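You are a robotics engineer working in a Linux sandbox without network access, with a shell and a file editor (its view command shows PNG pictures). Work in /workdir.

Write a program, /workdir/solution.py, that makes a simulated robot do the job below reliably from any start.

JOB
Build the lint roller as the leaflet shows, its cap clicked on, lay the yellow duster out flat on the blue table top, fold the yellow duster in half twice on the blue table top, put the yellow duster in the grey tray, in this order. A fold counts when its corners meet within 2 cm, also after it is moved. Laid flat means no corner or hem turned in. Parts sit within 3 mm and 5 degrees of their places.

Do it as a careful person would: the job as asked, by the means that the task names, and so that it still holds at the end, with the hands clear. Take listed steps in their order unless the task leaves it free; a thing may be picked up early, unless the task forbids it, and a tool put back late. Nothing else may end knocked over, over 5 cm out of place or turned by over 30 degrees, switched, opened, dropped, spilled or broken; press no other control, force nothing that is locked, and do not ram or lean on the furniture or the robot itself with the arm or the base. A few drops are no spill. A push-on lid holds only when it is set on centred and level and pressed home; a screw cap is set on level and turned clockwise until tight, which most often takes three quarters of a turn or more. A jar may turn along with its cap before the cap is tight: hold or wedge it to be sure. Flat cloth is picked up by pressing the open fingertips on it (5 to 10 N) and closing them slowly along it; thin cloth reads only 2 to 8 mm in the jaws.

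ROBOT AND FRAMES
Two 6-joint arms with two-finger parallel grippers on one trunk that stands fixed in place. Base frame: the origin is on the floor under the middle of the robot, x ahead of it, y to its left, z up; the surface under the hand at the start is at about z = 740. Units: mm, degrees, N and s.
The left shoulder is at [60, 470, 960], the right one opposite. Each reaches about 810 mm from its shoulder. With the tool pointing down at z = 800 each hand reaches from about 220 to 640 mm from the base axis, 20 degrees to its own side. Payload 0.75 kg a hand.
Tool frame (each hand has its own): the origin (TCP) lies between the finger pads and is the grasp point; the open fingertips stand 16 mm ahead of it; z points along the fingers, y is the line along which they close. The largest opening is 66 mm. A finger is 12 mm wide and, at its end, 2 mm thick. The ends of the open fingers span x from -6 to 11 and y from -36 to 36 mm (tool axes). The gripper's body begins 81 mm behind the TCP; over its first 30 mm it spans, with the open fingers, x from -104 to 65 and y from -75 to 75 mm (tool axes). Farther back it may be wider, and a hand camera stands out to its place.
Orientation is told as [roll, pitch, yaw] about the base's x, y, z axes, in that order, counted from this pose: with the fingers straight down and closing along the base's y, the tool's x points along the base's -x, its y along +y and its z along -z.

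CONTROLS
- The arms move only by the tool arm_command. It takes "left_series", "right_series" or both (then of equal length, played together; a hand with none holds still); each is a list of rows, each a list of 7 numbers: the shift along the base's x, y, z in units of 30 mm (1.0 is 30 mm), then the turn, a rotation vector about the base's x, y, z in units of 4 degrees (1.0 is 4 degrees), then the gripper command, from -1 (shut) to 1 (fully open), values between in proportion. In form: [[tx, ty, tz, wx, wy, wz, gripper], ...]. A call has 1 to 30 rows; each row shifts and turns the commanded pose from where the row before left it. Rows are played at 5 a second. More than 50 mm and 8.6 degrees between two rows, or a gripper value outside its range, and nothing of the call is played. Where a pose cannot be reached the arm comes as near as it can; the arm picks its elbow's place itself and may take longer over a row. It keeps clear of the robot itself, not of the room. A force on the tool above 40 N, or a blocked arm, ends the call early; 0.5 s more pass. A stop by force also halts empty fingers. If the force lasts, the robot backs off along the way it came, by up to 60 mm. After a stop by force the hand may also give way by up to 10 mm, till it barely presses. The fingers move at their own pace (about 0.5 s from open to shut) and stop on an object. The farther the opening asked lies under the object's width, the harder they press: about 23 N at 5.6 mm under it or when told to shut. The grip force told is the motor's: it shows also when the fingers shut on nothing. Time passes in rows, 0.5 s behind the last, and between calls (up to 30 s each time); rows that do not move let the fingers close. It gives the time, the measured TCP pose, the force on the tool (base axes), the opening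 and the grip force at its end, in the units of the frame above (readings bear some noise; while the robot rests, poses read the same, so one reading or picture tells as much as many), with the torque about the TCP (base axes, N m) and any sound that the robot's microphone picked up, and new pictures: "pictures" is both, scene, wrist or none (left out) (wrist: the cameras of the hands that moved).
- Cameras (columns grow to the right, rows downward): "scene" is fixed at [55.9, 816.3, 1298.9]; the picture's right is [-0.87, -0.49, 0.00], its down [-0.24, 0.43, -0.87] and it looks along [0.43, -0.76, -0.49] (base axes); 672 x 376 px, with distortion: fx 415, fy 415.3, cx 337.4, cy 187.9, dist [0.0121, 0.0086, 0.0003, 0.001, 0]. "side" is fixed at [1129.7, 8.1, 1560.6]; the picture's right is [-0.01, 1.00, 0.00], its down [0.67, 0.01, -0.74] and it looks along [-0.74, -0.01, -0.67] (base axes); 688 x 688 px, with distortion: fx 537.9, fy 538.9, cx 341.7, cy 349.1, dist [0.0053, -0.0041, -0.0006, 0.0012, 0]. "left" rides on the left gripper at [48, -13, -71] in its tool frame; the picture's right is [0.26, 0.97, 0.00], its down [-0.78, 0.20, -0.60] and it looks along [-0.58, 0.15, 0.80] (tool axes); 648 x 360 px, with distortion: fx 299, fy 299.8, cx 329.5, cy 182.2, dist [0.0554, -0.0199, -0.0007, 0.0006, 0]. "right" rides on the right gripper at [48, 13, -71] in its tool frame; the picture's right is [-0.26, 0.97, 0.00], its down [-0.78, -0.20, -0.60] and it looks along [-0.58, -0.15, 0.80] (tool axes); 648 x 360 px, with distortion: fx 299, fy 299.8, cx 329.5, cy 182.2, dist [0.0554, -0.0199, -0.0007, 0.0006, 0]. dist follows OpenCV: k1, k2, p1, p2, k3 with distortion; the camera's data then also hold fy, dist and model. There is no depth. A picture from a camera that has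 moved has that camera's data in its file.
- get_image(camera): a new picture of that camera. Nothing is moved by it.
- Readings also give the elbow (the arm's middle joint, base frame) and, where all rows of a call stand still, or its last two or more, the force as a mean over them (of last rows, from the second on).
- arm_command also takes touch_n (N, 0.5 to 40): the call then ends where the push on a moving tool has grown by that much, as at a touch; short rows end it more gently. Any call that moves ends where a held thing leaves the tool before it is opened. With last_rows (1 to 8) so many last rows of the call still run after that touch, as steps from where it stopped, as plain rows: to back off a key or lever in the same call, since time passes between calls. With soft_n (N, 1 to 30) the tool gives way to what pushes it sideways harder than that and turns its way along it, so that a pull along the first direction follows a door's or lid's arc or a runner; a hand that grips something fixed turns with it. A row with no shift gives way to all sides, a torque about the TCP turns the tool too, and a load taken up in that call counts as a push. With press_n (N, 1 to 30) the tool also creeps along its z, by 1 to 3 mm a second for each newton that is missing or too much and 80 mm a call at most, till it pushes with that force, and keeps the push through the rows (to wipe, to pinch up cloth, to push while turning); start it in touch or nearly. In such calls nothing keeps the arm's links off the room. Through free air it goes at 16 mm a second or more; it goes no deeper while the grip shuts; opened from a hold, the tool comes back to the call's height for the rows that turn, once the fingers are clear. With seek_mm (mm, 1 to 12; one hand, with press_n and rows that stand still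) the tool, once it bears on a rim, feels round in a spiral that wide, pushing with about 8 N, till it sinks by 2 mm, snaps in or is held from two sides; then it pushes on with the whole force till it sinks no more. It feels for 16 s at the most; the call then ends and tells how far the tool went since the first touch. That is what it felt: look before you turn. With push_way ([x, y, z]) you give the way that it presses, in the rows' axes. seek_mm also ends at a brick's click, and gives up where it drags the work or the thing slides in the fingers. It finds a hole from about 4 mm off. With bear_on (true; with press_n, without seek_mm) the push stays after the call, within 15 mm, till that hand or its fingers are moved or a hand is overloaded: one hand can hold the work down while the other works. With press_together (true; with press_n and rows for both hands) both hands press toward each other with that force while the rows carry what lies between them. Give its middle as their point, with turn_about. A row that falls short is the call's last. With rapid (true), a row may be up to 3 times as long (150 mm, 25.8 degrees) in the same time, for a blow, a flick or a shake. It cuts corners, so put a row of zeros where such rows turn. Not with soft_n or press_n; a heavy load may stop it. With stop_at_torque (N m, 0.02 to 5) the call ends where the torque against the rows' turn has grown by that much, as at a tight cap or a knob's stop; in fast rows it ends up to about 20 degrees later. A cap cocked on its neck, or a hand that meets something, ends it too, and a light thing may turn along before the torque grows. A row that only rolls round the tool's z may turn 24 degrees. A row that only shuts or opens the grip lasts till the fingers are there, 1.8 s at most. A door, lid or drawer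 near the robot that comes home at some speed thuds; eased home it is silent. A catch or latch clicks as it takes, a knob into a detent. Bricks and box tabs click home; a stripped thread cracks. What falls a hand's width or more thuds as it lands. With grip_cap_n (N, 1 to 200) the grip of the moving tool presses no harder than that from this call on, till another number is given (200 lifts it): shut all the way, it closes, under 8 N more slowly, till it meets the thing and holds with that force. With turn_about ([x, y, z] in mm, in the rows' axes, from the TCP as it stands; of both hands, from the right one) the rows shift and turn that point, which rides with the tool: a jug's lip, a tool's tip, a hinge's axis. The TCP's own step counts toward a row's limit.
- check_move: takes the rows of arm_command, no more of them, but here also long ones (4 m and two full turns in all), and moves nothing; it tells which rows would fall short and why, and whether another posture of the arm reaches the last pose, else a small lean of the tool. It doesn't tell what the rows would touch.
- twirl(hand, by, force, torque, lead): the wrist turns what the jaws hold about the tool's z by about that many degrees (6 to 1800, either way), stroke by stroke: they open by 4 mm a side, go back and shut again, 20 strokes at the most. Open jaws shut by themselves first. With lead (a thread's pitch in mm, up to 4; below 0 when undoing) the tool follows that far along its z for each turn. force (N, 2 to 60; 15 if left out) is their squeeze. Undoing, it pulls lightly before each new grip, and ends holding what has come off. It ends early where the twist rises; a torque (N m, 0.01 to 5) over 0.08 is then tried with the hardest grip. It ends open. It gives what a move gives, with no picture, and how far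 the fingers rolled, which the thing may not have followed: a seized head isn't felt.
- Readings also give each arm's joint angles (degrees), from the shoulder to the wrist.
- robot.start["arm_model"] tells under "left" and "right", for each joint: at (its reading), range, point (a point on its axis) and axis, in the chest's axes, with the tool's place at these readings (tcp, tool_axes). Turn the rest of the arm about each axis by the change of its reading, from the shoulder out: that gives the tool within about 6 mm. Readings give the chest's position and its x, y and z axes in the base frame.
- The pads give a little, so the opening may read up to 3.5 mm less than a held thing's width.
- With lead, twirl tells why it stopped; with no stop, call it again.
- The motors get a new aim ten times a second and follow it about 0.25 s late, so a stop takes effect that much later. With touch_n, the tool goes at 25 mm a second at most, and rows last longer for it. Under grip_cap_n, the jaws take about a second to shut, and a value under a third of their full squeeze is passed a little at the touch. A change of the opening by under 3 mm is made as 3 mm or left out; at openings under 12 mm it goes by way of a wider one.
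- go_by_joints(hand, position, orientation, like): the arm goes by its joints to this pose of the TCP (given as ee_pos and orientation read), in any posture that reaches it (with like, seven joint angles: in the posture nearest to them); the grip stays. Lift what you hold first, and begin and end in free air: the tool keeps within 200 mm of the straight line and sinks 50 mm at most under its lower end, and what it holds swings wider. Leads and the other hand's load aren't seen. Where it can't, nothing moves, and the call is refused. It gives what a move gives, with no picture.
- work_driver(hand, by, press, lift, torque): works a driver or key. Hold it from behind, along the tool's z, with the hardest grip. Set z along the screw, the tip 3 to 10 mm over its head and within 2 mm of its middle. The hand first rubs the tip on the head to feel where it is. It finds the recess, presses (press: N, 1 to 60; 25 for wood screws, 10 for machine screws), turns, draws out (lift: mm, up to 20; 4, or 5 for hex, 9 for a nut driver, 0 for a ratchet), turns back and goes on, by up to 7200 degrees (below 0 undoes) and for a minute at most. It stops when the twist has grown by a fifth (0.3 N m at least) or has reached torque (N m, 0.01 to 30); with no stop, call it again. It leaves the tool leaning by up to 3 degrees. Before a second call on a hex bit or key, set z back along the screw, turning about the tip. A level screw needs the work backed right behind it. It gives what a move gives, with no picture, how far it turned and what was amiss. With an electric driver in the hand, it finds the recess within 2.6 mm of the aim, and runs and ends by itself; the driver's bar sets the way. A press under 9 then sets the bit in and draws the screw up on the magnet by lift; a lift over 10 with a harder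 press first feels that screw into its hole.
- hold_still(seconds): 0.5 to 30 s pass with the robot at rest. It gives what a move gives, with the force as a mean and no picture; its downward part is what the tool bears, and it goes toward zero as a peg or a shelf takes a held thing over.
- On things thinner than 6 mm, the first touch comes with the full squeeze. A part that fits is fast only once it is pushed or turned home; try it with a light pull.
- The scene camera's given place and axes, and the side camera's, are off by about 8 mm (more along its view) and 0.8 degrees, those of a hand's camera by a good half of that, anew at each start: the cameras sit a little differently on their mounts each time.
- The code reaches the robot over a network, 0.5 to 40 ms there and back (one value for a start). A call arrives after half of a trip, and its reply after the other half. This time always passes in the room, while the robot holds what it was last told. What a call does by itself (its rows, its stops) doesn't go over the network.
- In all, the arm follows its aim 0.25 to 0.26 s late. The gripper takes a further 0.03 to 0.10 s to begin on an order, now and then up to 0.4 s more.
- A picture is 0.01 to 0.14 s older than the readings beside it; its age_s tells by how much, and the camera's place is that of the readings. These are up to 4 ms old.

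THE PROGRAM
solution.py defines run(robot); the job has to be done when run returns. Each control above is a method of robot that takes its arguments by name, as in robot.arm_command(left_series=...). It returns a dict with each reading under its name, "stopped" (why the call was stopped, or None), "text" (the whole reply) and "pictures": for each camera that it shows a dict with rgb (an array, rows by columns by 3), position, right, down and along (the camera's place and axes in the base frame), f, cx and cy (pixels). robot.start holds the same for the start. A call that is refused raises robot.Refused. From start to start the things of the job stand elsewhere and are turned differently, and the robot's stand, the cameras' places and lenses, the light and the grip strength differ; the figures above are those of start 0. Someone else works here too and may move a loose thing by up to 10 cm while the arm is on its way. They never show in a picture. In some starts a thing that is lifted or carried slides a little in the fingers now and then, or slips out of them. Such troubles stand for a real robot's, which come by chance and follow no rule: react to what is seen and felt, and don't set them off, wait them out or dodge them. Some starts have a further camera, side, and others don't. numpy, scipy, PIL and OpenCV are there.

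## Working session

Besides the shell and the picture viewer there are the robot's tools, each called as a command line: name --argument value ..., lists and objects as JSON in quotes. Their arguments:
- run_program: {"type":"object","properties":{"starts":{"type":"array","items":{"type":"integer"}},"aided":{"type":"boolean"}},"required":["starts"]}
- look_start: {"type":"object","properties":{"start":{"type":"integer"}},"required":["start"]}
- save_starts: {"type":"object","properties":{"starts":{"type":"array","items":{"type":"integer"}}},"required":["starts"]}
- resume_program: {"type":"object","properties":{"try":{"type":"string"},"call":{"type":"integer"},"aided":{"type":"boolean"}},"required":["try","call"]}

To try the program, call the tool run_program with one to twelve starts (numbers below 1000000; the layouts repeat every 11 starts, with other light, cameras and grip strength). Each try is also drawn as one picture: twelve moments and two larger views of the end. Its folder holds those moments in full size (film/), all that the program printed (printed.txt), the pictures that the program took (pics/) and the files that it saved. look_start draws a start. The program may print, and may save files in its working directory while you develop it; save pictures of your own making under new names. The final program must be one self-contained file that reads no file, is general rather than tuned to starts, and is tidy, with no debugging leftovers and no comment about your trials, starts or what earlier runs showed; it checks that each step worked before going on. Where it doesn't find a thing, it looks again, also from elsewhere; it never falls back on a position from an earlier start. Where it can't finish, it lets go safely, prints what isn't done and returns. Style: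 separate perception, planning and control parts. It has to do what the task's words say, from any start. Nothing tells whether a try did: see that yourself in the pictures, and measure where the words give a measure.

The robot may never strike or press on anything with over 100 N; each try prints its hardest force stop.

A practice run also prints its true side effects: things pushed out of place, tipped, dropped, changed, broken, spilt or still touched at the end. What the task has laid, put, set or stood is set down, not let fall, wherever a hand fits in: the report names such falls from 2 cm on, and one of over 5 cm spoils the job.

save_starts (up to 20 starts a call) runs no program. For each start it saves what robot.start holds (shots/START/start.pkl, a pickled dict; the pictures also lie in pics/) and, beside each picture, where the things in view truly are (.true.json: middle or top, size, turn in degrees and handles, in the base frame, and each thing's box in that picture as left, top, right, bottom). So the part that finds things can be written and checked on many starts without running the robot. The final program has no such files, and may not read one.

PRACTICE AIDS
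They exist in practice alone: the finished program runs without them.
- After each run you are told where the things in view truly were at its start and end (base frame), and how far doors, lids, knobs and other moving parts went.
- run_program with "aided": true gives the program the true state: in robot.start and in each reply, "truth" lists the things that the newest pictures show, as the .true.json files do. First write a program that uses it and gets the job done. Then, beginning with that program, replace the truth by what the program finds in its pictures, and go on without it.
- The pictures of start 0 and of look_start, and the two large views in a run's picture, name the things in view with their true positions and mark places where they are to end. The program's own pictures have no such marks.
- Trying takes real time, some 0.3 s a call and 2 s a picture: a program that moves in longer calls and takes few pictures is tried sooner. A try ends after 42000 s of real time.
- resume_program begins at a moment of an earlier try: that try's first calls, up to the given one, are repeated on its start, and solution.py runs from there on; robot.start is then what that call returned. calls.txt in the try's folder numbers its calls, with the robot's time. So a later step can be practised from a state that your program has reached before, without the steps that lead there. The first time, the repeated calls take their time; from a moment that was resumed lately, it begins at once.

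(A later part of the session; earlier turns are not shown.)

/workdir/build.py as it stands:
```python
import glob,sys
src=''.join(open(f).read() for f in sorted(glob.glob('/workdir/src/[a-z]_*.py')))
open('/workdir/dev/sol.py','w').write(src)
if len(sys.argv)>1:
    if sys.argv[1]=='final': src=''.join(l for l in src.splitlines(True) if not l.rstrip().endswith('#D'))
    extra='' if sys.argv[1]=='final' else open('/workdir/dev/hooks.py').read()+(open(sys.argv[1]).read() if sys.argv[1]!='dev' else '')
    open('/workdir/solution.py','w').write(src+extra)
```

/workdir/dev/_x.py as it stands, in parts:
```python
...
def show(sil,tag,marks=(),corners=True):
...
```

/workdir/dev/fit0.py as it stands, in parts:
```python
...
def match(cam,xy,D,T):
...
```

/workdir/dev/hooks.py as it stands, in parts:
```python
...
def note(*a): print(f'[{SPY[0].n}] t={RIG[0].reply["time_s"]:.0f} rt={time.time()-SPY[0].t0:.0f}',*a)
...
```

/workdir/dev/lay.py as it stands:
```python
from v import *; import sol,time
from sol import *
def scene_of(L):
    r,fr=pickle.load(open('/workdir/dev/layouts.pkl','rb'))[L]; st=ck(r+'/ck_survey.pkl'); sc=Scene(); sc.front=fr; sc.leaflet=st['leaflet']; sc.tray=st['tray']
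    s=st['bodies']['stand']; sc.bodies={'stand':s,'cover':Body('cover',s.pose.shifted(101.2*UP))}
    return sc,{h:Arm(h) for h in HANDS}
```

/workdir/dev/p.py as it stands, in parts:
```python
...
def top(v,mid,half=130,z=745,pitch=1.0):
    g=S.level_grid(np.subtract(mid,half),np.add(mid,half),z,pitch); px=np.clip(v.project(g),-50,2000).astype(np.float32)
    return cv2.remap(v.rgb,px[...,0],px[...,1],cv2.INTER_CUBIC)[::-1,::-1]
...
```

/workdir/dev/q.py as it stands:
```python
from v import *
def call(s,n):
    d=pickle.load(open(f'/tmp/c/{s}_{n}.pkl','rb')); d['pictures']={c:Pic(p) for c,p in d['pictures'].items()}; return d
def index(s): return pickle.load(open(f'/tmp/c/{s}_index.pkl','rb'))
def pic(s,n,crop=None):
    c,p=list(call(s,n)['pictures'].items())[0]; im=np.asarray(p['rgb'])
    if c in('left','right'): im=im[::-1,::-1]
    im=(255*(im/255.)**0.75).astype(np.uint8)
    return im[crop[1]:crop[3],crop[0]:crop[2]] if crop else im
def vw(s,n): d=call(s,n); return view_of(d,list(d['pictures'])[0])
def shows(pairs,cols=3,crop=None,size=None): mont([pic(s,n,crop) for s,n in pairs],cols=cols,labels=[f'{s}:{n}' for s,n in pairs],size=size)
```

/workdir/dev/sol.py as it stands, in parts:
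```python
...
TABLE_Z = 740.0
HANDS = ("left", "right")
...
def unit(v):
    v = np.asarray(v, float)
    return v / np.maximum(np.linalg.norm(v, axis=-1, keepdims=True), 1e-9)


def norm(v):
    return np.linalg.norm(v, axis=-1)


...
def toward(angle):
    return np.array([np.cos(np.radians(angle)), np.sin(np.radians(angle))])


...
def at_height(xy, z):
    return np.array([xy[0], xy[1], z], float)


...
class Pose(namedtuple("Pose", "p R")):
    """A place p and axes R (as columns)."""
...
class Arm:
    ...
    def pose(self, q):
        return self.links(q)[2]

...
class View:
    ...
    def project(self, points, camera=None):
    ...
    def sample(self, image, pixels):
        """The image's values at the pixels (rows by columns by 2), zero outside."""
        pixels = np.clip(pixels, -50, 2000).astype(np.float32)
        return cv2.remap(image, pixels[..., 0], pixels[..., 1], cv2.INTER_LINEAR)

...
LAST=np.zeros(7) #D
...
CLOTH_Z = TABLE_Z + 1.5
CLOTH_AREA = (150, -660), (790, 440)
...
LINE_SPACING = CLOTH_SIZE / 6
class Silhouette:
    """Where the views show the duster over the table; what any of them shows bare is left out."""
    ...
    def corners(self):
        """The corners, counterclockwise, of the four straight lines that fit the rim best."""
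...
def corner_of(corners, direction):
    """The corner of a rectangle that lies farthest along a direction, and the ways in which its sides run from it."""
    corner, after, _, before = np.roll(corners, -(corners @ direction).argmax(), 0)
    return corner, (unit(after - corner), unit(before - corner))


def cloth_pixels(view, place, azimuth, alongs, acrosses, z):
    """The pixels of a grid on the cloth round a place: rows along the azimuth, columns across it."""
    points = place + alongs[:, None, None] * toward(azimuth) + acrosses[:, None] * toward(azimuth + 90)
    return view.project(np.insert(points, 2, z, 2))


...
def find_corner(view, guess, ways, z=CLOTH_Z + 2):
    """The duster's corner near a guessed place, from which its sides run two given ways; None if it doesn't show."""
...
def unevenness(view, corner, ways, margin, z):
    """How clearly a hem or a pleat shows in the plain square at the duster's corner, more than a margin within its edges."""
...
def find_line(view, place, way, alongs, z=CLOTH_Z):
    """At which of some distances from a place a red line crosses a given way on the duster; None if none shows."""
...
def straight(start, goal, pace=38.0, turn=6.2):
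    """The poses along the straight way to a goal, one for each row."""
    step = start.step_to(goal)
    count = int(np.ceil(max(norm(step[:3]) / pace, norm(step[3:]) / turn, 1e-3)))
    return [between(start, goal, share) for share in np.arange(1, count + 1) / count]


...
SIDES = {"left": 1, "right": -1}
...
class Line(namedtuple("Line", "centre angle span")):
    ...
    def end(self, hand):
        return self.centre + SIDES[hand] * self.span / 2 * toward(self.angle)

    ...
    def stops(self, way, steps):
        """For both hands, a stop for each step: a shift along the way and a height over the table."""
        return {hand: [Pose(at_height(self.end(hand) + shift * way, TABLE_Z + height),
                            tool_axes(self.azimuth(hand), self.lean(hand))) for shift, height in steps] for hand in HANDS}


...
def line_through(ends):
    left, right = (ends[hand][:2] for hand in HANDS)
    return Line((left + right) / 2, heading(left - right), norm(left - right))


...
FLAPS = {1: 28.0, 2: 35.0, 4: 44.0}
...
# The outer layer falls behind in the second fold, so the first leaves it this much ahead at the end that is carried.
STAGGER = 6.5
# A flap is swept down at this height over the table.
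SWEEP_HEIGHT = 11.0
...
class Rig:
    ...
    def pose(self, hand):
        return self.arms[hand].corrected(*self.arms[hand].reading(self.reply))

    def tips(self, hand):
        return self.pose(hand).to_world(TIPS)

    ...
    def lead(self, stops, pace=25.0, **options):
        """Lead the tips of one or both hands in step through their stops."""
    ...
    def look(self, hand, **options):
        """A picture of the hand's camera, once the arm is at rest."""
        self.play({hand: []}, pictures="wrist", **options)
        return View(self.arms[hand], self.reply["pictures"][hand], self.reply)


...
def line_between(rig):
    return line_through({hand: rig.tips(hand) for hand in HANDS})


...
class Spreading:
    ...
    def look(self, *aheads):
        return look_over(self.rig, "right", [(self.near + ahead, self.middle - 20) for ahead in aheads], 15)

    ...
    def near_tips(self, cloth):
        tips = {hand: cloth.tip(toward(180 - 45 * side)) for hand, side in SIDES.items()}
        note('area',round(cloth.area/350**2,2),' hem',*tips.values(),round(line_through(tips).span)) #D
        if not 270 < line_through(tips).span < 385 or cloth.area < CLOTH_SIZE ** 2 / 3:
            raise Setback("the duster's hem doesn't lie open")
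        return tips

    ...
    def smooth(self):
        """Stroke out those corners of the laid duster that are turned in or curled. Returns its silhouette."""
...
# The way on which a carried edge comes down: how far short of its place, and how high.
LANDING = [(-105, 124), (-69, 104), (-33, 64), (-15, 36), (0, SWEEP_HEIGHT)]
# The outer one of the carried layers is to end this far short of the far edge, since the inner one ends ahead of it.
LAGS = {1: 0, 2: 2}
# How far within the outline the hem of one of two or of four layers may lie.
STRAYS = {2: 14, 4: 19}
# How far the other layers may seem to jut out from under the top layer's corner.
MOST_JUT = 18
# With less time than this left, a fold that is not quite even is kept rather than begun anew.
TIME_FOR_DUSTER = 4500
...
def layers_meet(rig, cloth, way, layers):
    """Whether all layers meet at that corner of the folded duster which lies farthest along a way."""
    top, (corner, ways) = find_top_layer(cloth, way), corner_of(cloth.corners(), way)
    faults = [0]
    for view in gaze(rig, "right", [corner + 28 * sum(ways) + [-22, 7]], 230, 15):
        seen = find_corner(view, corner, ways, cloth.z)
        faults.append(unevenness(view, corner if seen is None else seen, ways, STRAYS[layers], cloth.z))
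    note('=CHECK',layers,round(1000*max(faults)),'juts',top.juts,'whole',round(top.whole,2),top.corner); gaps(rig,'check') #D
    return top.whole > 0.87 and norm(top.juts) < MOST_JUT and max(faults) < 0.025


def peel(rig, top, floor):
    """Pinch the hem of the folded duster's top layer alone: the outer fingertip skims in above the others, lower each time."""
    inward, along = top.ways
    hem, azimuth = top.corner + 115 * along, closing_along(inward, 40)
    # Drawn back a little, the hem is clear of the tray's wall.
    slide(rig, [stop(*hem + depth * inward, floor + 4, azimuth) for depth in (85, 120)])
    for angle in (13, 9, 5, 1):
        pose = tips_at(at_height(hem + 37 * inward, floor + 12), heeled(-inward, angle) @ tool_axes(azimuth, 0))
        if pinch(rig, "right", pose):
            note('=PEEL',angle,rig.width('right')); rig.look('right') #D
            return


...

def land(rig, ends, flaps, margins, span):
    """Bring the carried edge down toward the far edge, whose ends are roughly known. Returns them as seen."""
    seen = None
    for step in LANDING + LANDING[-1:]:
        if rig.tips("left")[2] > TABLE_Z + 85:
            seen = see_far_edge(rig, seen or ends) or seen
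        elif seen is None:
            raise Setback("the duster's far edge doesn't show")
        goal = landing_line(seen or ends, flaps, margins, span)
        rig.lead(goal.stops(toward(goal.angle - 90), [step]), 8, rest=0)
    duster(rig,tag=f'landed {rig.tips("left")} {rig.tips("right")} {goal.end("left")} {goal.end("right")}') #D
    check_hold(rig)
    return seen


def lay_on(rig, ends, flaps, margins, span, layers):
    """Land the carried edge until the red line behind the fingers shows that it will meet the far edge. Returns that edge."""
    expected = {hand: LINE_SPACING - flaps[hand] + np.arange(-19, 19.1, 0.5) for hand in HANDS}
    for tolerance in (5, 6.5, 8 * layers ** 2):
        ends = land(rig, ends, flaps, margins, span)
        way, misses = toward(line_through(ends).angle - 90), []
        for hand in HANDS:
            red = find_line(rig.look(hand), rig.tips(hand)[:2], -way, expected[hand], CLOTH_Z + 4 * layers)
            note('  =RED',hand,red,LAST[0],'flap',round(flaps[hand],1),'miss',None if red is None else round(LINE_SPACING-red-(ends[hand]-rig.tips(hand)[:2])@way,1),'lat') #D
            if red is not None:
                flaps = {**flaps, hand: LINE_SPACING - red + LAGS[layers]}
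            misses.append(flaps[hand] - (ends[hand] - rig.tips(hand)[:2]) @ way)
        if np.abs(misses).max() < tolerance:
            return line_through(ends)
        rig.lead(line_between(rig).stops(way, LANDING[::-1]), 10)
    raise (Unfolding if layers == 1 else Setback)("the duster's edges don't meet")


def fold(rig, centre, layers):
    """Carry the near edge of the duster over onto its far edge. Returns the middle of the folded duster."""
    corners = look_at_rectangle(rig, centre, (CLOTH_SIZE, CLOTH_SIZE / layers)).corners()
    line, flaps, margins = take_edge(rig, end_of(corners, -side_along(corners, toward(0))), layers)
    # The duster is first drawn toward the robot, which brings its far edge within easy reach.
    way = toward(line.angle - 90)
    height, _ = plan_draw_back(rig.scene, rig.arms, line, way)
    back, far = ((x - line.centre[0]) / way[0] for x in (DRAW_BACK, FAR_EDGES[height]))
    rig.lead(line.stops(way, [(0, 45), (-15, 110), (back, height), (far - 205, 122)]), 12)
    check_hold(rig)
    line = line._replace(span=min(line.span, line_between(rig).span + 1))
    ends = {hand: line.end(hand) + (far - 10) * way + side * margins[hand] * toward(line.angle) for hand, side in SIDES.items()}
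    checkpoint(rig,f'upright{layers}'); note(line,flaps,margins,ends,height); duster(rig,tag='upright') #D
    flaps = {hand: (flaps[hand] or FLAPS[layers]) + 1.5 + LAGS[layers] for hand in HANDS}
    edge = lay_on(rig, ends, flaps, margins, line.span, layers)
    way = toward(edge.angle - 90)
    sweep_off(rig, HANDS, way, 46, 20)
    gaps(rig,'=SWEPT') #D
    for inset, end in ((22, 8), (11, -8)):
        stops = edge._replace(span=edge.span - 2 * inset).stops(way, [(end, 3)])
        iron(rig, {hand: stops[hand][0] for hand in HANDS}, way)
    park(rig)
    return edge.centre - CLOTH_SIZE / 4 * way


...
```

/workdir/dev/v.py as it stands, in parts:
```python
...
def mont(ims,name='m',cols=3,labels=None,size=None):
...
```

```bash
cd /workdir/dev; python3 - <<'E'
import sys; sys.path.insert(0,'/workdir/dev'); from ed import *
sub('j_folding','''LANDING = [(-105, 124), (-69, 104), (-33, 64), (-15, 36), (0, SWEEP_HEIGHT)]
''','''# A single layer hangs limp, and on a steeper way it would loop ahead under the fingers.
LANDINGS = {1: [(-126, 124), (-89, 104), (-46, 64), (-20, 36), (0, SWEEP_HEIGHT)],
            2: [(-105, 124), (-69, 104), (-33, 64), (-15, 36), (0, SWEEP_HEIGHT)]}
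# The lengths that such a loop may seem to have.
LOOPS = {1: np.arange(-12, 41, 0.5), 2: np.arange(-19, 19.1, 0.5)}
''')
sub('j_folding','def land(rig, ends, flaps, margins, span):','def land(rig, ends, flaps, margins, span, steps):')
sub('j_folding','for step in LANDING + LANDING[-1:]:','for step in steps + steps[-1:]:')
cut('j_folding','def lay_on(','def fold(','''def see_landing(rig, hand, edge, flap, layers):
    """How much cloth loops under a hand's landed flap, by the red lines behind it, and how far the far edge has moved on."""
    view, way, inward = rig.look(hand), toward(edge.angle - 90), -SIDES[hand] * toward(edge.angle)
    # Outside the fingers, the lower layer's lines may show.
    red = find_line(view, rig.tips(hand)[:2] + 7 * (layers == 1) * inward, -way, LINE_SPACING - flap - LOOPS[layers],
                    CLOTH_Z + 4 * layers)
    corner = find_corner(view, edge.end(hand), (-way, inward)) if layers == 1 else None
    return None if red is None else LINE_SPACING - flap - red, 0 if corner is None else (corner - edge.end(hand)) @ way


def lay_on(rig, ends, flaps, margins, span, layers):
    """Land the carried edge until the hands' cameras show that it will meet the far edge. Returns that edge."""
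    loops = dict.fromkeys(HANDS, 1.5)
    lengths = {hand: flaps[hand] + loops[hand] + LAGS[layers] for hand in HANDS}
    for tolerance in (5.5, 6.5, 8 * layers ** 2, 11 * layers ** 2):
        ends = land(rig, ends, lengths, margins, span, LANDINGS[layers])
        edge, way = line_through(ends), toward(line_through(ends).angle - 90)
        for hand in HANDS:
            loop, moved = see_landing(rig, hand, edge, flaps[hand], layers)
            loops[hand] = loops[hand] if loop is None else loop
            # The far edge counts half as it was seen from above, and half as it is seen now.
            lengths[hand] = flaps[hand] + loops[hand] + LAGS[layers] - moved / 2
            note('  =LOOP',hand,loop,LAST[0],'flap',round(flaps[hand],1),'moved',round(moved,1),'miss',round(lengths[hand]-(ends[hand]-rig.tips(hand)[:2])@way,1)) #D
        if all(abs((ends[hand] - rig.tips(hand)[:2]) @ way - lengths[hand]) < tolerance for hand in HANDS):
            if layers == 1 and max(loops.values()) > 9:
                # The loops are drawn straight.
                rig.lead({hand: [Pose(at_height(rig.tips(hand)[:2] + max(loops[hand] - 5, 0) * way, TABLE_Z + SWEEP_HEIGHT),
                                      rig.pose(hand).R)] for hand in HANDS}, 5, rest=0)
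            return edge
        rig.lead(line_between(rig).stops(way, LANDINGS[layers][::-1]), 10)
    raise (Unfolding if layers == 1 else Setback)("the duster's edges don't meet")


''')
sub('j_folding','''    flaps = {hand: (flaps[hand] or FLAPS[layers]) + 1.5 + LAGS[layers] for hand in HANDS}
    edge = lay_on(rig, ends, flaps, margins, line.span, layers)''','''    edge = lay_on(rig, ends, {hand: flaps[hand] or FLAPS[layers] for hand in HANDS}, margins, line.span, layers)''')
sub('e_planning','STAGGER = 6.5','STAGGER = 5.0')
E
cd ..; python3 build.py; cd dev; cat > t88.py <<'E'
from q import *
import sol; from sol import *
ims=[];lab=[]
for d in sorted(glob.glob('../runs/137_*')):
    s=int(d[-3:]); L=open(d+'/out.txt').read().split('\n')
    for i,l in enumerate(L):
        if '=CHECK' in l:
            n=int(re.match(r'\[(\d+)',l)[1]); C=np.array(eval(re.search(r'(\[\[\d+, .*?\]\]) open',L[i+1])[1]))
            c=np.array([float(x) for x in l.split('[')[-1][:-1].split()]); v=vw(s,n)
            px=cloth_pixels(v,c,0,np.arange(40,-80,-.5),np.arange(60,-60,-.5)+(20 if c[1]<C[:,1].mean()-50 else -20),CLOTH_Z+2) if 'CHECK 2' in l else cloth_pixels(v,c,0,np.arange(60,-60,-.5),np.arange(40,-80,-.5),CLOTH_Z+5)
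            im=np.ascontiguousarray(v.smooth.copy())
            for u in v.project(C.astype(float)):
                if np.isfinite(u).all() and abs(u).max()<2000: cv2.circle(im,tuple(int(x) for x in u),2,(0,0,255),-1)
            im=(255*(v.sample(im,px)/255)**.8).astype(np.uint8); near=C[norm(C[:,:2]-c)<120]
            ims.append(im); lab.append(f'{s}:{n} u{l.split("=CHECK")[1].split()[1]} g{norm(near[:,None]-near[None]).max():.0f}')
mont(ims,cols=6,labels=lab)
E
python3 t88.py
```

```text
(no output)
```

View /workdir/view/m.png

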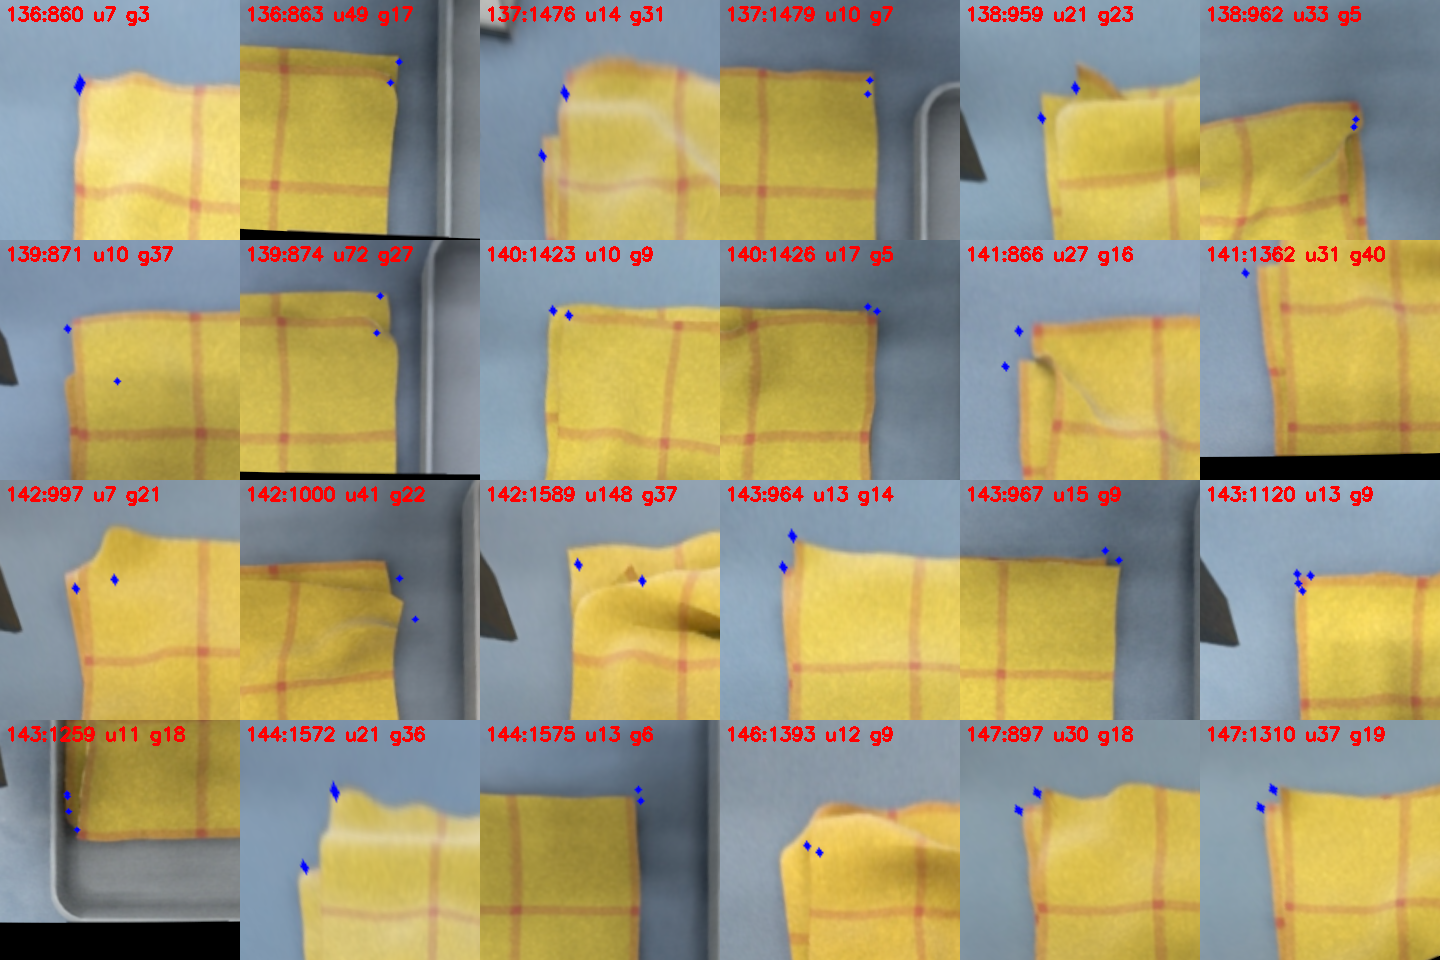

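```bash
cd /workdir/dev; cat > t89.py <<'E'
from q import *
import sol; from sol import *
for d in sorted(glob.glob('../runs/137_*')):
    s=int(d[-3:]); L=open(d+'/out.txt').read().split('\n'); I=index(s)
    for i,l in enumerate(L):
        if '=CHECK' in l:
            n=int(re.match(r'\[(\d+)',l)[1]); C=np.array(eval(re.search(r'(\[\[\d+, .*?\]\]) open',L[i+1])[1])); lay=int(l.split('=CHECK')[1].split()[0])
            c=np.array([float(x) for x in l.split('[')[-1][:-1].split()]); v=vw(s,n)
            ns=[k for k in I if k<n and 'look_at_rectangle/look_over' in I[k][0] and I[k][1]==['right']][-(3 if lay==2 else 2):]
            cloth=Silhouette([vw(s,k) for k in ns],*CLOTH_AREA,2.0,CLOTH_Z+2 if lay==2 else 747+4*(n==1259))
            K=cloth.corners(); k=norm(K-c).argmin(); corner,ways=corner_of(K,unit(K[k]-K.mean(0))*[2,1]); seen=find_corner(v,corner,ways,cloth.z); seen=corner if seen is None else seen
            near=Silhouette([v],seen-90,seen+90,1.0,cloth.z); nr=C[norm(C[:,:2]-c)<120]
            print(s,n,lay,'gap',round(norm(nr[:,None]-nr[None]).max()),'u',[round(1000*unevenness(v,seen,ways,m,cloth.z)) for m in (14,16,18,20)],'cut',round(norm(cloth.rim-corner).min(),1),round(norm(near.rim-seen).min(),1),'seen-corner',np.array(ways)@(seen-corner))
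E
python3 t89.py
```

```text
136 860 2 gap 3 u [7, 7, 7, 7] cut 3.2 2.2 seen-corner [0.9 5. ]
136 863 2 gap 17 u [49, 26, 12, 10] cut 1.2 2.0 seen-corner [-4.5 -1.5]
137 1476 2 gap 31 u [15, 16, 17, 18] cut 8.5 6.4 seen-corner [-10.2   9.2]
137 1479 2 gap 7 u [9, 9, 9, 7] cut 2.7 2.0 seen-corner [-2.9 -1.3]
138 959 2 gap 23 u [17, 15, 14, 13] cut 1.2 0.0 seen-corner [-2.5 -1.4]
138 962 2 gap 5 u [33, 27, 20, 19] cut 2.2 2.2 seen-corner [-7.  -0.7]
139 871 2 gap 37 u [11, 10, 9, 9] cut 3.2 2.8 seen-corner [-1.1  3. ]
139 874 2 gap 27 u [72, 55, 40, 33] cut 4.6 3.6 seen-corner [-1.5  0.5]
140 1423 2 gap 9 u [11, 10, 10, 9] cut 4.3 3.2 seen-corner [ 0.5 -1. ]
140 1426 2 gap 5 u [16, 16, 15, 14] cut 1.2 2.2 seen-corner [-1.9 -1.4]
141 866 2 gap 16 u [26, 25, 21, 15] cut 4.6 1.4 seen-corner [-6.1  7.1]
141 1362 2 gap 40 u [28, 28, 28, 26] cut 3.8 3.6 seen-corner [-18.9  12.6]
142 997 2 gap 21 u [6, 6, 6, 6] cut 6.1 4.2 seen-corner [-3.3  5.7]
142 1000 2 gap 22 u [40, 32, 28, 20] cut 1.4 3.6 seen-corner [-4.5 -0.3]
142 1589 2 gap 37 u [148, 114, 64, 54] cut 1.3 0.0 seen-corner [-5.1  1.4]
143 964 2 gap 14 u [12, 11, 8, 8] cut 2.1 5.0 seen-corner [-7.  1.]
143 967 2 gap 9 u [15, 12, 10, 9] cut 3.7 3.6 seen-corner [-4.5  0.9]
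143 1120 4 gap 9 u [14, 14, 13, 13] cut 1.0 2.0 seen-corner [-2.5  0.2]
143 1259 4 gap 18 u [30, 22, 15, 9] cut 8.8 7.2 seen-corner [ 5.4 -1.2]
144 1572 2 gap 36 u [20, 20, 20, 20] cut 9.7 1.0 seen-corner [-7.8 10.9]
144 1575 2 gap 6 u [13, 12, 11, 8] cut 2.4 3.2 seen-corner [-1.9 -1.4]
146 1393 2 gap 9 u [11, 8, 7, 7] cut 9.8 9.4 seen-corner [-1.1  1.6]
147 897 2 gap 18 u [31, 19, 8, 4] cut 2.1 5.0 seen-corner [-2.  -0.9]
147 1310 2 gap 19 u [38, 34, 12, 8] cut 1.4 5.4 seen-corner [-4.6  3.1]
```

```bash
cd /workdir; cat > dev/t90.py <<'E'
import glob,re
for d in sorted(glob.glob('runs/137_*')):
    out=d[-3:]+': '
    for l in open(d+'/out.txt'):
        n=re.match(r'\[(\d+)',l); l2=re.sub(r'^\[\d+\] t=\d+ rt=\d+ *','',l)
        if l2.startswith('pinch'): out+=f"{l2.split()[1][0]}{l2.split()[-1]} "
        if l2.startswith('taut'): out+=f"T{l2.split()[1]} "
        if l2.startswith('area'): out+=f"[{n[1]} a{l2.split()[1]} s{l2.split()[-1]}] "
        if l2.startswith('laid'): out+='LAID '
        if l2.startswith('DONE 2'): out+='FLAT '
        if 'anew' in l: out+='X'+l.split()[-1]+'\n     '
    print(out)
E
python3 dev/t90.py
```

```text
136: r3.4 l2.6 T371 r1.8 T280 [516 a0.47 s279] r2.2 l2.2 T306 [568 a0.66 s350] LAID FLAT r0.0 r0.0 r0.0 r2.0 Xmeet.
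     l2.2 T355 r2.2 T247 [1019 a0.46 s299] r4.2 l2.6 T266 [1072 a0.54 s348] Xedge.
     r2.2 l2.8 T374 r2.4 T264 [1196 a0.54 s308] r2.4 l2.0 T288 [1249 a0.55 s324] r2.2 l2.2 T297 [1304 a0.54 s327] r2.2 l2.2 T306 [1354 a0.54 s343] LAID [1408 a0.88 s342] r2.2 l2.2 T337 [1461 a0.39 s322] r1.8 l2.2 Xflat.
     r3.0 l2.8 T357 
137: r2.8 l2.8 T361 r2.4 T211 [502 a0.44 s229] Xopen.
     r2.8 l2.5 T371 r4.2 T231 [626 a0.47 s258] Xopen.
     r6.2 l3.8 T307 r2.8 T222 [743 a0.37 s225] Xopen.
     r2.8 l2.3 T320 r2.3 T221 [860 a0.58 s334] r2.6 l7.1 T322 [914 a0.59 s348] LAID [1077 a0.95 s340] r2.4 l2.6 T333 [1129 a0.56 s359] LAID [1238 a0.87 s332] r2.5 l2.6 T324 [1291 a0.54 s350] LAID FLAT 
138: r4.3 l2.5 T257 r3.6 T253 [487 a0.38 s244] Xopen.
     r2.5 l2.2 T369 r2.9 T268 [611 a0.61 s349] LAID [681 a0.89 s342] r2.9 l2.2 T327 [735 a0.58 s353] LAID FLAT r2.2 Xmeet.
     l3.2 T352 r2.5 T247 [1084 a0.5 s268] Xopen.
     r2.5 l2.9 T353 r2.9 T272 [1208 a0.39 s264] Xopen.
     r6.5 l2.5 T267 r0.0 r2.2 T280 [1339 a0.43 s279] r2.5 l8.6 T273 [1390 a0.5 s328] r2.5 l2.9 T335 [1444 a0.6 s354] LAID [1503 a0.79 s346] r2.9 l2.2 T337 
139: r2.9 l7.0 T372 r2.3 T256 [468 a0.39 s291] r2.3 l2.3 T318 [524 a0.53 s330] r2.3 l2.6 T325 [577 a0.52 s349] LAID [638 a0.87 s346] r2.3 l2.6 T330 [690 a0.42 s348] LAID FLAT r0.0 r0.0 r0.0 r8.7 Xmeet.
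     l2.9 T346 r2.6 T244 [1028 a0.58 s336] r2.6 l2.9 T320 [1081 a0.62 s346] LAID [1184 a0.96 s354] r2.3 l2.9 T333 [1237 a0.56 s348] LAID [1351 a0.88 s337] r2.9 l2.6 T328 [1404 a0.61 s356] LAID [1510 a0.95 s354] r2.3 l2.3 T340 [1563 a0.55 s348] LAID 
140: r4.7 l2.3 T374 r2.3 T270 [482 a0.65 s352] LAID [538 a0.91 s356] r2.3 l2.7 T329 [589 a0.55 s352] LAID FLAT Xmm.
     r4.7 l3.9 T332 r2.7 T205 [915 a0.42 s175] Xopen.
     r2.3 l2.7 T343 r2.3 T319 [1043 a0.24 s318] Xopen.
     r2.7 l3.1 T370 r2.7 T252 [1163 a0.52 s290] r2.3 l3.5 T290 [1215 a0.51 s342] LAID FLAT 
141: r2.4 l2.4 T351 r2.4 T267 [521 a0.42 s254] Xopen.
     r2.4 l4.0 T303 r2.4 T237 [634 a0.36 s270] r2.4 l2.4 T258 [686 a0.54 s347] LAID FLAT r0.0 r0.0 r0.0 r2.4 Xmeet.
     l2.4 T299 r2.8 T264 [1017 a0.61 s344] LAID [1123 a0.91 s352] r2.4 l2.8 T334 [1175 a0.59 s353] LAID FLAT r0.0 r0.0 r0.0 r2.0 Xmeet.
     l4.4 T331 r2.4 T290 [1517 a0.45 s349] LAID FLAT 
142: r3.0 l2.5 T372 r2.5 T264 [516 a0.61 s346] LAID [617 a0.92 s356] r2.2 l3.0 T325 [669 a0.6 s351] LAID [748 a0.93 s352] r2.2 l2.5 T331 [799 a0.62 s352] LAID FLAT r2.5 Xmeet.
     l2.8 T361 r2.5 T265 [1124 a0.34 s275] r0.0 r2.0 l2.8 T283 [1194 a0.32 s332] Xopen.
     r4.5 l2.5 T374 r2.5 T272 [1320 a0.55 s296] r2.5 l3.5 T285 [1373 a0.48 s342] LAID FLAT r0.0 r0.0 r0.0 r5.5 Xmeet.
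     
143: r2.4 l2.4 T368 r0.0 r2.2 T281 [488 a0.62 s348] LAID [547 a0.89 s350] r2.6 l2.4 T316 [597 a0.6 s345] LAID FLAT Xmeet.
     T318 [785 a0.73 s354] LAID FLAT r1.7 l2.6 T370 r2.9 T298 [1397 a0.28 s325] Xopen.
     r2.9 l2.9 T250 r1.9 T151 [1506 a0.5 s299] r2.4 l2.4 T276 
144: r1.9 l5.4 T333 r3.4 T191 [491 a0.44 s241] Xopen.
     r2.4 l6.7 T240 r6.4 T221 [596 a0.31 s312] Xopen.
     r2.9 l2.2 T286 r2.7 T292 [713 a0.61 s343] LAID [911 a0.87 s351] r2.7 l2.7 T329 [964 a0.64 s356] LAID FLAT Xmm.
     r4.0 l9.9 T327 Xpinched.
     r2.4 l2.9 T370 r2.2 T290 [1349 a0.58 s326] r2.4 l2.6 T334 [1399 a0.63 s349] LAID FLAT 
145: r2.3 l2.5 T367 r0.0 r0.0 r0.0 Xpinched.
     r2.3 l4.6 T346 r4.8 T158 [889 a0.19 s244] Xopen.
     r2.5 l3.2 T351 r2.3 T242 [1011 a0.41 s291] r2.5 l2.1 T278 [1064 a0.5 s272] r8.5 l3.2 T236 [1116 a0.47 s306] r2.3 l0.0 l2.3 T296 [1185 a0.45 s254] Xopen.
     r3.0 l3.2 T373 r3.2 T279 [1311 a0.26 s336] Xopen.
     r2.3 l2.5 T362 r0.0 r2.3 T259 [1451 a0.45 s264] Xopen.
     r2.1 l3.0 T294 r0.0 r2.3 T341 
146: r7.4 l2.7 T336 r2.7 T300 [520 a0.26 s339] Xopen.
     r3.1 l3.9 T340 r2.7 T321 [652 a0.33 s322] Xopen.
     r2.7 l3.5 T372 r2.0 T267 [781 a0.36 s214] Xopen.
     r4.3 l3.5 T374 r4.7 T248 [907 a0.24 s299] Xopen.
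     r7.8 l3.1 T371 r2.3 T243 [1028 a0.44 s312] r2.3 l1.6 T376 r2.7 T276 [1127 a0.51 s323] r2.3 l2.3 T302 [1182 a0.55 s342] LAID FLAT r0.0 r0.0 r0.0 r2.3 Xmeet.
     
147: r3.2 l2.8 T374 r2.2 T268 [474 a0.55 s296] r2.3 l2.5 T307 [526 a0.58 s348] LAID [583 a0.92 s344] r2.5 l2.3 T332 [638 a0.62 s340] LAID FLAT r1.8 Xmeet.
     l2.8 T376 r2.2 T239 [1019 a0.54 s270] r3.4 l2.8 T251 [1071 a0.55 s310] r2.2 l2.6 T322 [1125 a0.6 s352] LAID FLAT r0.0 r0.0 r0.0 r2.0 Xmeet.
     l0.0 l0.0 l2.3 T338 r2.2 T240 [1494 a0.44 s261] Xopen.
     r2.6 l3.6 T369 r2.5 T218 
```

```bash
cd /workdir/dev; python3 - <<'E'
import sys; sys.path.insert(0,'/workdir/dev'); from ed import *
sub('j_folding','''# How far within the outline the hem of one of two or of four layers may lie.
STRAYS = {2: 14, 4: 19}
# How far the other layers may seem to jut out from under the top layer's corner.
MOST_JUT = 18
''','''# How far the other layers may seem to jut out from under the top layer's corner.
MOST_JUT = 18
''')
sub('j_folding','STRAYS[layers]','MOST_JUT')
sub('j_folding','''    return top.whole > 0.87 and norm(top.juts) < MOST_JUT and max(faults) < 0.025''','''    notch = norm(cloth.rim - corner).min()
    return top.whole > 0.87 and norm(top.juts) < MOST_JUT and max(faults) < 0.025 and notch < 4 + 2 * layers''')
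sub('j_folding','for angle in (13, 9, 5, 1):','for angle in (13, 7, 1):')
sub('i_duster','if not 270 < line_through(tips).span','if not 240 < line_through(tips).span')
E
cd ..; python3 build.py; cd dev; grep -l find_top_layer t*.py; cat p.py; cat t82.py; ls ../runs | tr '\n' ' ' | cut -c1-3000 | tr ' ' '\n' | grep -E "^1[23]" | tr '\n' ' '
```

```text
t80.py
t81.py
import sys; sys.path.insert(0,'/workdir/dev')
from v import *
import os,re,json
def plist(r,run=133):
    fs=glob.glob(f'/workdir/runs/{run}_start{r}/pics/*.png'); return sorted(fs,key=lambda f:int(os.path.basename(f).split('_')[0]))
def num(f): return int(os.path.basename(f).split('_')[0])
def cam(f): return json.load(open(f[:-4]+'.json'))
def img(f): return cv2.imread(f)[::-1,::-1,::-1]
def high(r,z=900,run=133): return [f for f in plist(r,run) if num(f)>0 and cam(f)['position'][2]>z]
sys.path.insert(0,'/workdir')
import importlib
S=importlib.import_module(os.environ.get('MOD','final_38000'))
from scipy.spatial.transform import Rotation
def hand_of(f): return os.path.basename(f)[:-4].split('_')[1]
def tool_of(f):
    c=cam(f); R=np.column_stack([c['right'],c['down'],c['along']]); u,_,vt=np.linalg.svd(R)
    return S.Pose(np.array(c['position']),u@vt)@S.Arm(hand_of(f)).mount.inverse()
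def view_from(f,arm=None,opening=65.9):
    h=hand_of(f); c=cam(f); t=tool_of(f)
    if arm is None: arm=calib(os.path.dirname(os.path.dirname(f)))['arms'][h]
    reply={h+'_joint angles':np.insert(arm.joints(t),2,0),h+'_ee_pos':t.p,h+'_orientation':Rotation.from_matrix(t.R@S.TOOL_DOWN.T).as_euler('xyz',degrees=True),h+'_grip_width':opening}
    return S.View(arm,{**c,'rgb':cv2.imread(f)[...,::-1]},reply)
_C={}
def calib(d):
    if d not in _C:
        st=pickle.load(open(d+'/cal.pkl','rb')); arms={}
        for h,(o,m) in st['arms'].items(): arms[h]=S.Arm(h); arms[h].offsets=o; arms[h].mount=S.Pose(*m)
        sc=S.Scene(); sc.tray=S.Pose(*st['tray']); sc.front=st['front']; sc.leaflet=st['leaflet'] and S.Pose(*st['leaflet'])
        p=S.Pose(*st['stand']); sc.bodies={'stand':S.Body('stand',p),'cover':S.Body('cover',p.shifted(101.2*S.UP))}
        _C[d]=dict(arms=arms,scene=sc)
    return _C[d]
def scene_of(r,run=133): return calib(f'/workdir/runs/{run}_start{r}')['scene']
def pic(r,n,run=133): return glob.glob(f'/workdir/runs/{run}_start{r}/pics/{n:03d}_*.png')[0]
def top(v,mid,half=130,z=745,pitch=1.0):
    g=S.level_grid(np.subtract(mid,half),np.add(mid,half),z,pitch); px=np.clip(v.project(g),-50,2000).astype(np.float32)
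    return cv2.remap(v.rgb,px[...,0],px[...,1],cv2.INTER_CUBIC)[::-1,::-1]
def aim(f):
    """where a gaze looks, and from how far"""
    t=tool_of(f); c=cam(f); az=S.heading(t.R[:,1])-90
    d=S.rot(-17*S.at_height(S.toward(az+90),0))@t.R[:,2]; k=(740-c['position'][2])/d[2]
    return np.array(c['position'][:2])+k*d[:2],k
def kinds(r,run=133):
    out=[]
    for f in plist(r,run):
        if num(f)<300: continue
        p,k=aim(f); t=tool_of(f); az=S.wrap(S.heading(t.R[:,1])-90)
        out.append((num(f),hand_of(f)[0],round(k),p.round(),round(az),round(t.to_world(S.TIPS)[2]-740),f))
    return out
def groups(r,run=133):
    G=[]
    for k in kinds(r,run):
        ok=(370<k[2]<435 or 205<k[2]<270) and k[0]>385 and k[5]>60 and abs(abs(k[4])-90)>4 or (k[1]=='l' and 370<k[2]<435 and k[0]>385)
        if not ok: G.append([]); continue
        if G and G[-1] and G[-1][-1][1]==k[1] and k[0]-G[-1][-1][0]<=3 and abs(G[-1][-1][2]-k[2])<40: G[-1].append(k)
        else: G.append([k])
    return [g for g in G if g]
def stitch(views,mid,half,pitch,z=742):
    g=S.level_grid(np.subtract(mid,half),np.add(mid,half),z,pitch); im=np.zeros((*g.shape[:2],3),np.uint8); w=np.zeros(g.shape[:2])
    for v in views:
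        px=np.clip(v.project(g),-50,2000).astype(np.float32); ray=S.unit(g-v.camera.p); k=v.sample(v.free.astype(np.float32),px)*ray[...,2]**2
        b=k>w; im[b]=cv2.remap(v.rgb,px[...,0],px[...,1],cv2.INTER_CUBIC)[b]; w=np.maximum(w,k)
    return im[::-1,::-1]
S.crispness=lambda im:1.0
def story(r,name,lo=0,hi=9999,cols=10,size=190,near=False,run=133):
    sc=scene_of(r,run); ims=[];lab=[]
    for g in groups(r,run):
        if not lo<=g[0][0]<=hi or (g[0][2]<300 and not near): continue
        g=[k for k in g if k[3][1]>sc.tray.p[1]+150][-3:]
        if not g: continue
        vs=[view_from(k[-1]) for k in g]
        ims.append(stitch(vs,[420,sc.tray.p[1]+330],250,500/size) if g[0][2]>300 else stitch(vs,np.mean([k[3] for k in g],0),95,190/size)); lab.append(f'{g[0][0]}{g[0][1]}{len(g)}')
    return ims,lab
import os; os.environ['MOD']='sol'
from p import *
ims=[];lab=[]
for r,n in ((131,954),(133,1041),(129,1016),(129,1625)):
    for k in kinds(r):
        if n<k[0]<n+14 and 200<k[2]<270: ims.append(top(view_from(k[-1]),k[3]+[22,-7],60,745,0.6)); lab.append(f'{r} {k[0]}')
    print(r,[(k[0],k[1],k[2]) for k in kinds(r) if n<k[0]<n+40])
mont(ims,'m',6,lab)
120_start73 121_start73 122_start100 122_start101 122_start102 122_start103 122_start104 122_start105 122_start106 122_start107 122_start108 122_start109 122_start110 122_start111 123_start112 123_start113 123_start114 123_start115 123_start116 123_start117 123_start118 123_start119 123_start120 123_start121 123_start122 123_start123 125_start114 126_start112 127_start114 128_start114 129_start114 130_start114 131_start114 132_start109 132_start111 132_start115 132_start118 132_start122 132_start123 132_start79 132_start95 133_start124 133_start125 133_start126 133_st 
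```

```bash
cd /workdir; wc -l src/*; python3 build.py; cd dev; timeout 200 python3 dry9.py 0 7 2>&1 | tail -30
```

```text
   244 src/a_geometry.py
   388 src/b_vision.py
   110 src/c_scene.py
   185 src/d_cloth.py
   572 src/e_planning.py
   126 src/f_control.py
    77 src/g_survey.py
   327 src/h_roller.py
   506 src/i_duster.py
   289 src/j_folding.py
  2824 total
L 0
    True
    height {'right': np.float64(13.798168193791582), 'left': np.float64(8.25626817417377)}
    turned [400 -65] -1.3062879025888208
    height {'right': np.float64(19.429931189225613), 'left': np.float64(24.991116237926878)}
    packet [350.5 -72.6] 0
L 7
    True
    height {'right': np.float64(14.788307028329996), 'left': np.float64(7.99686878483538)}
    fold1 step/<lambda>/fold/sweep_off left lee (-2, (463, 1, 751), 7)
    fold1 step/<lambda>/fold/iron left lee (1, (445, -5, 751), 12)
    fold1 <lambda>/fold/iron/unload left lee (1, (446, -6, 757), 12)
    turned [390 -65] -0.6436202354636151
    height {'right': np.float64(19.098186952260132), 'left': np.float64(25.332613106828116)}
    fold2 <lambda>/fold/take_edge/draw_ahead left room (6, (424, -9, 748), 10)
    fold2 fold/take_edge/draw_ahead/park/travel left room (6, (424, 0, 827), 10)
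    packet [313.4 -65.1] -6
```

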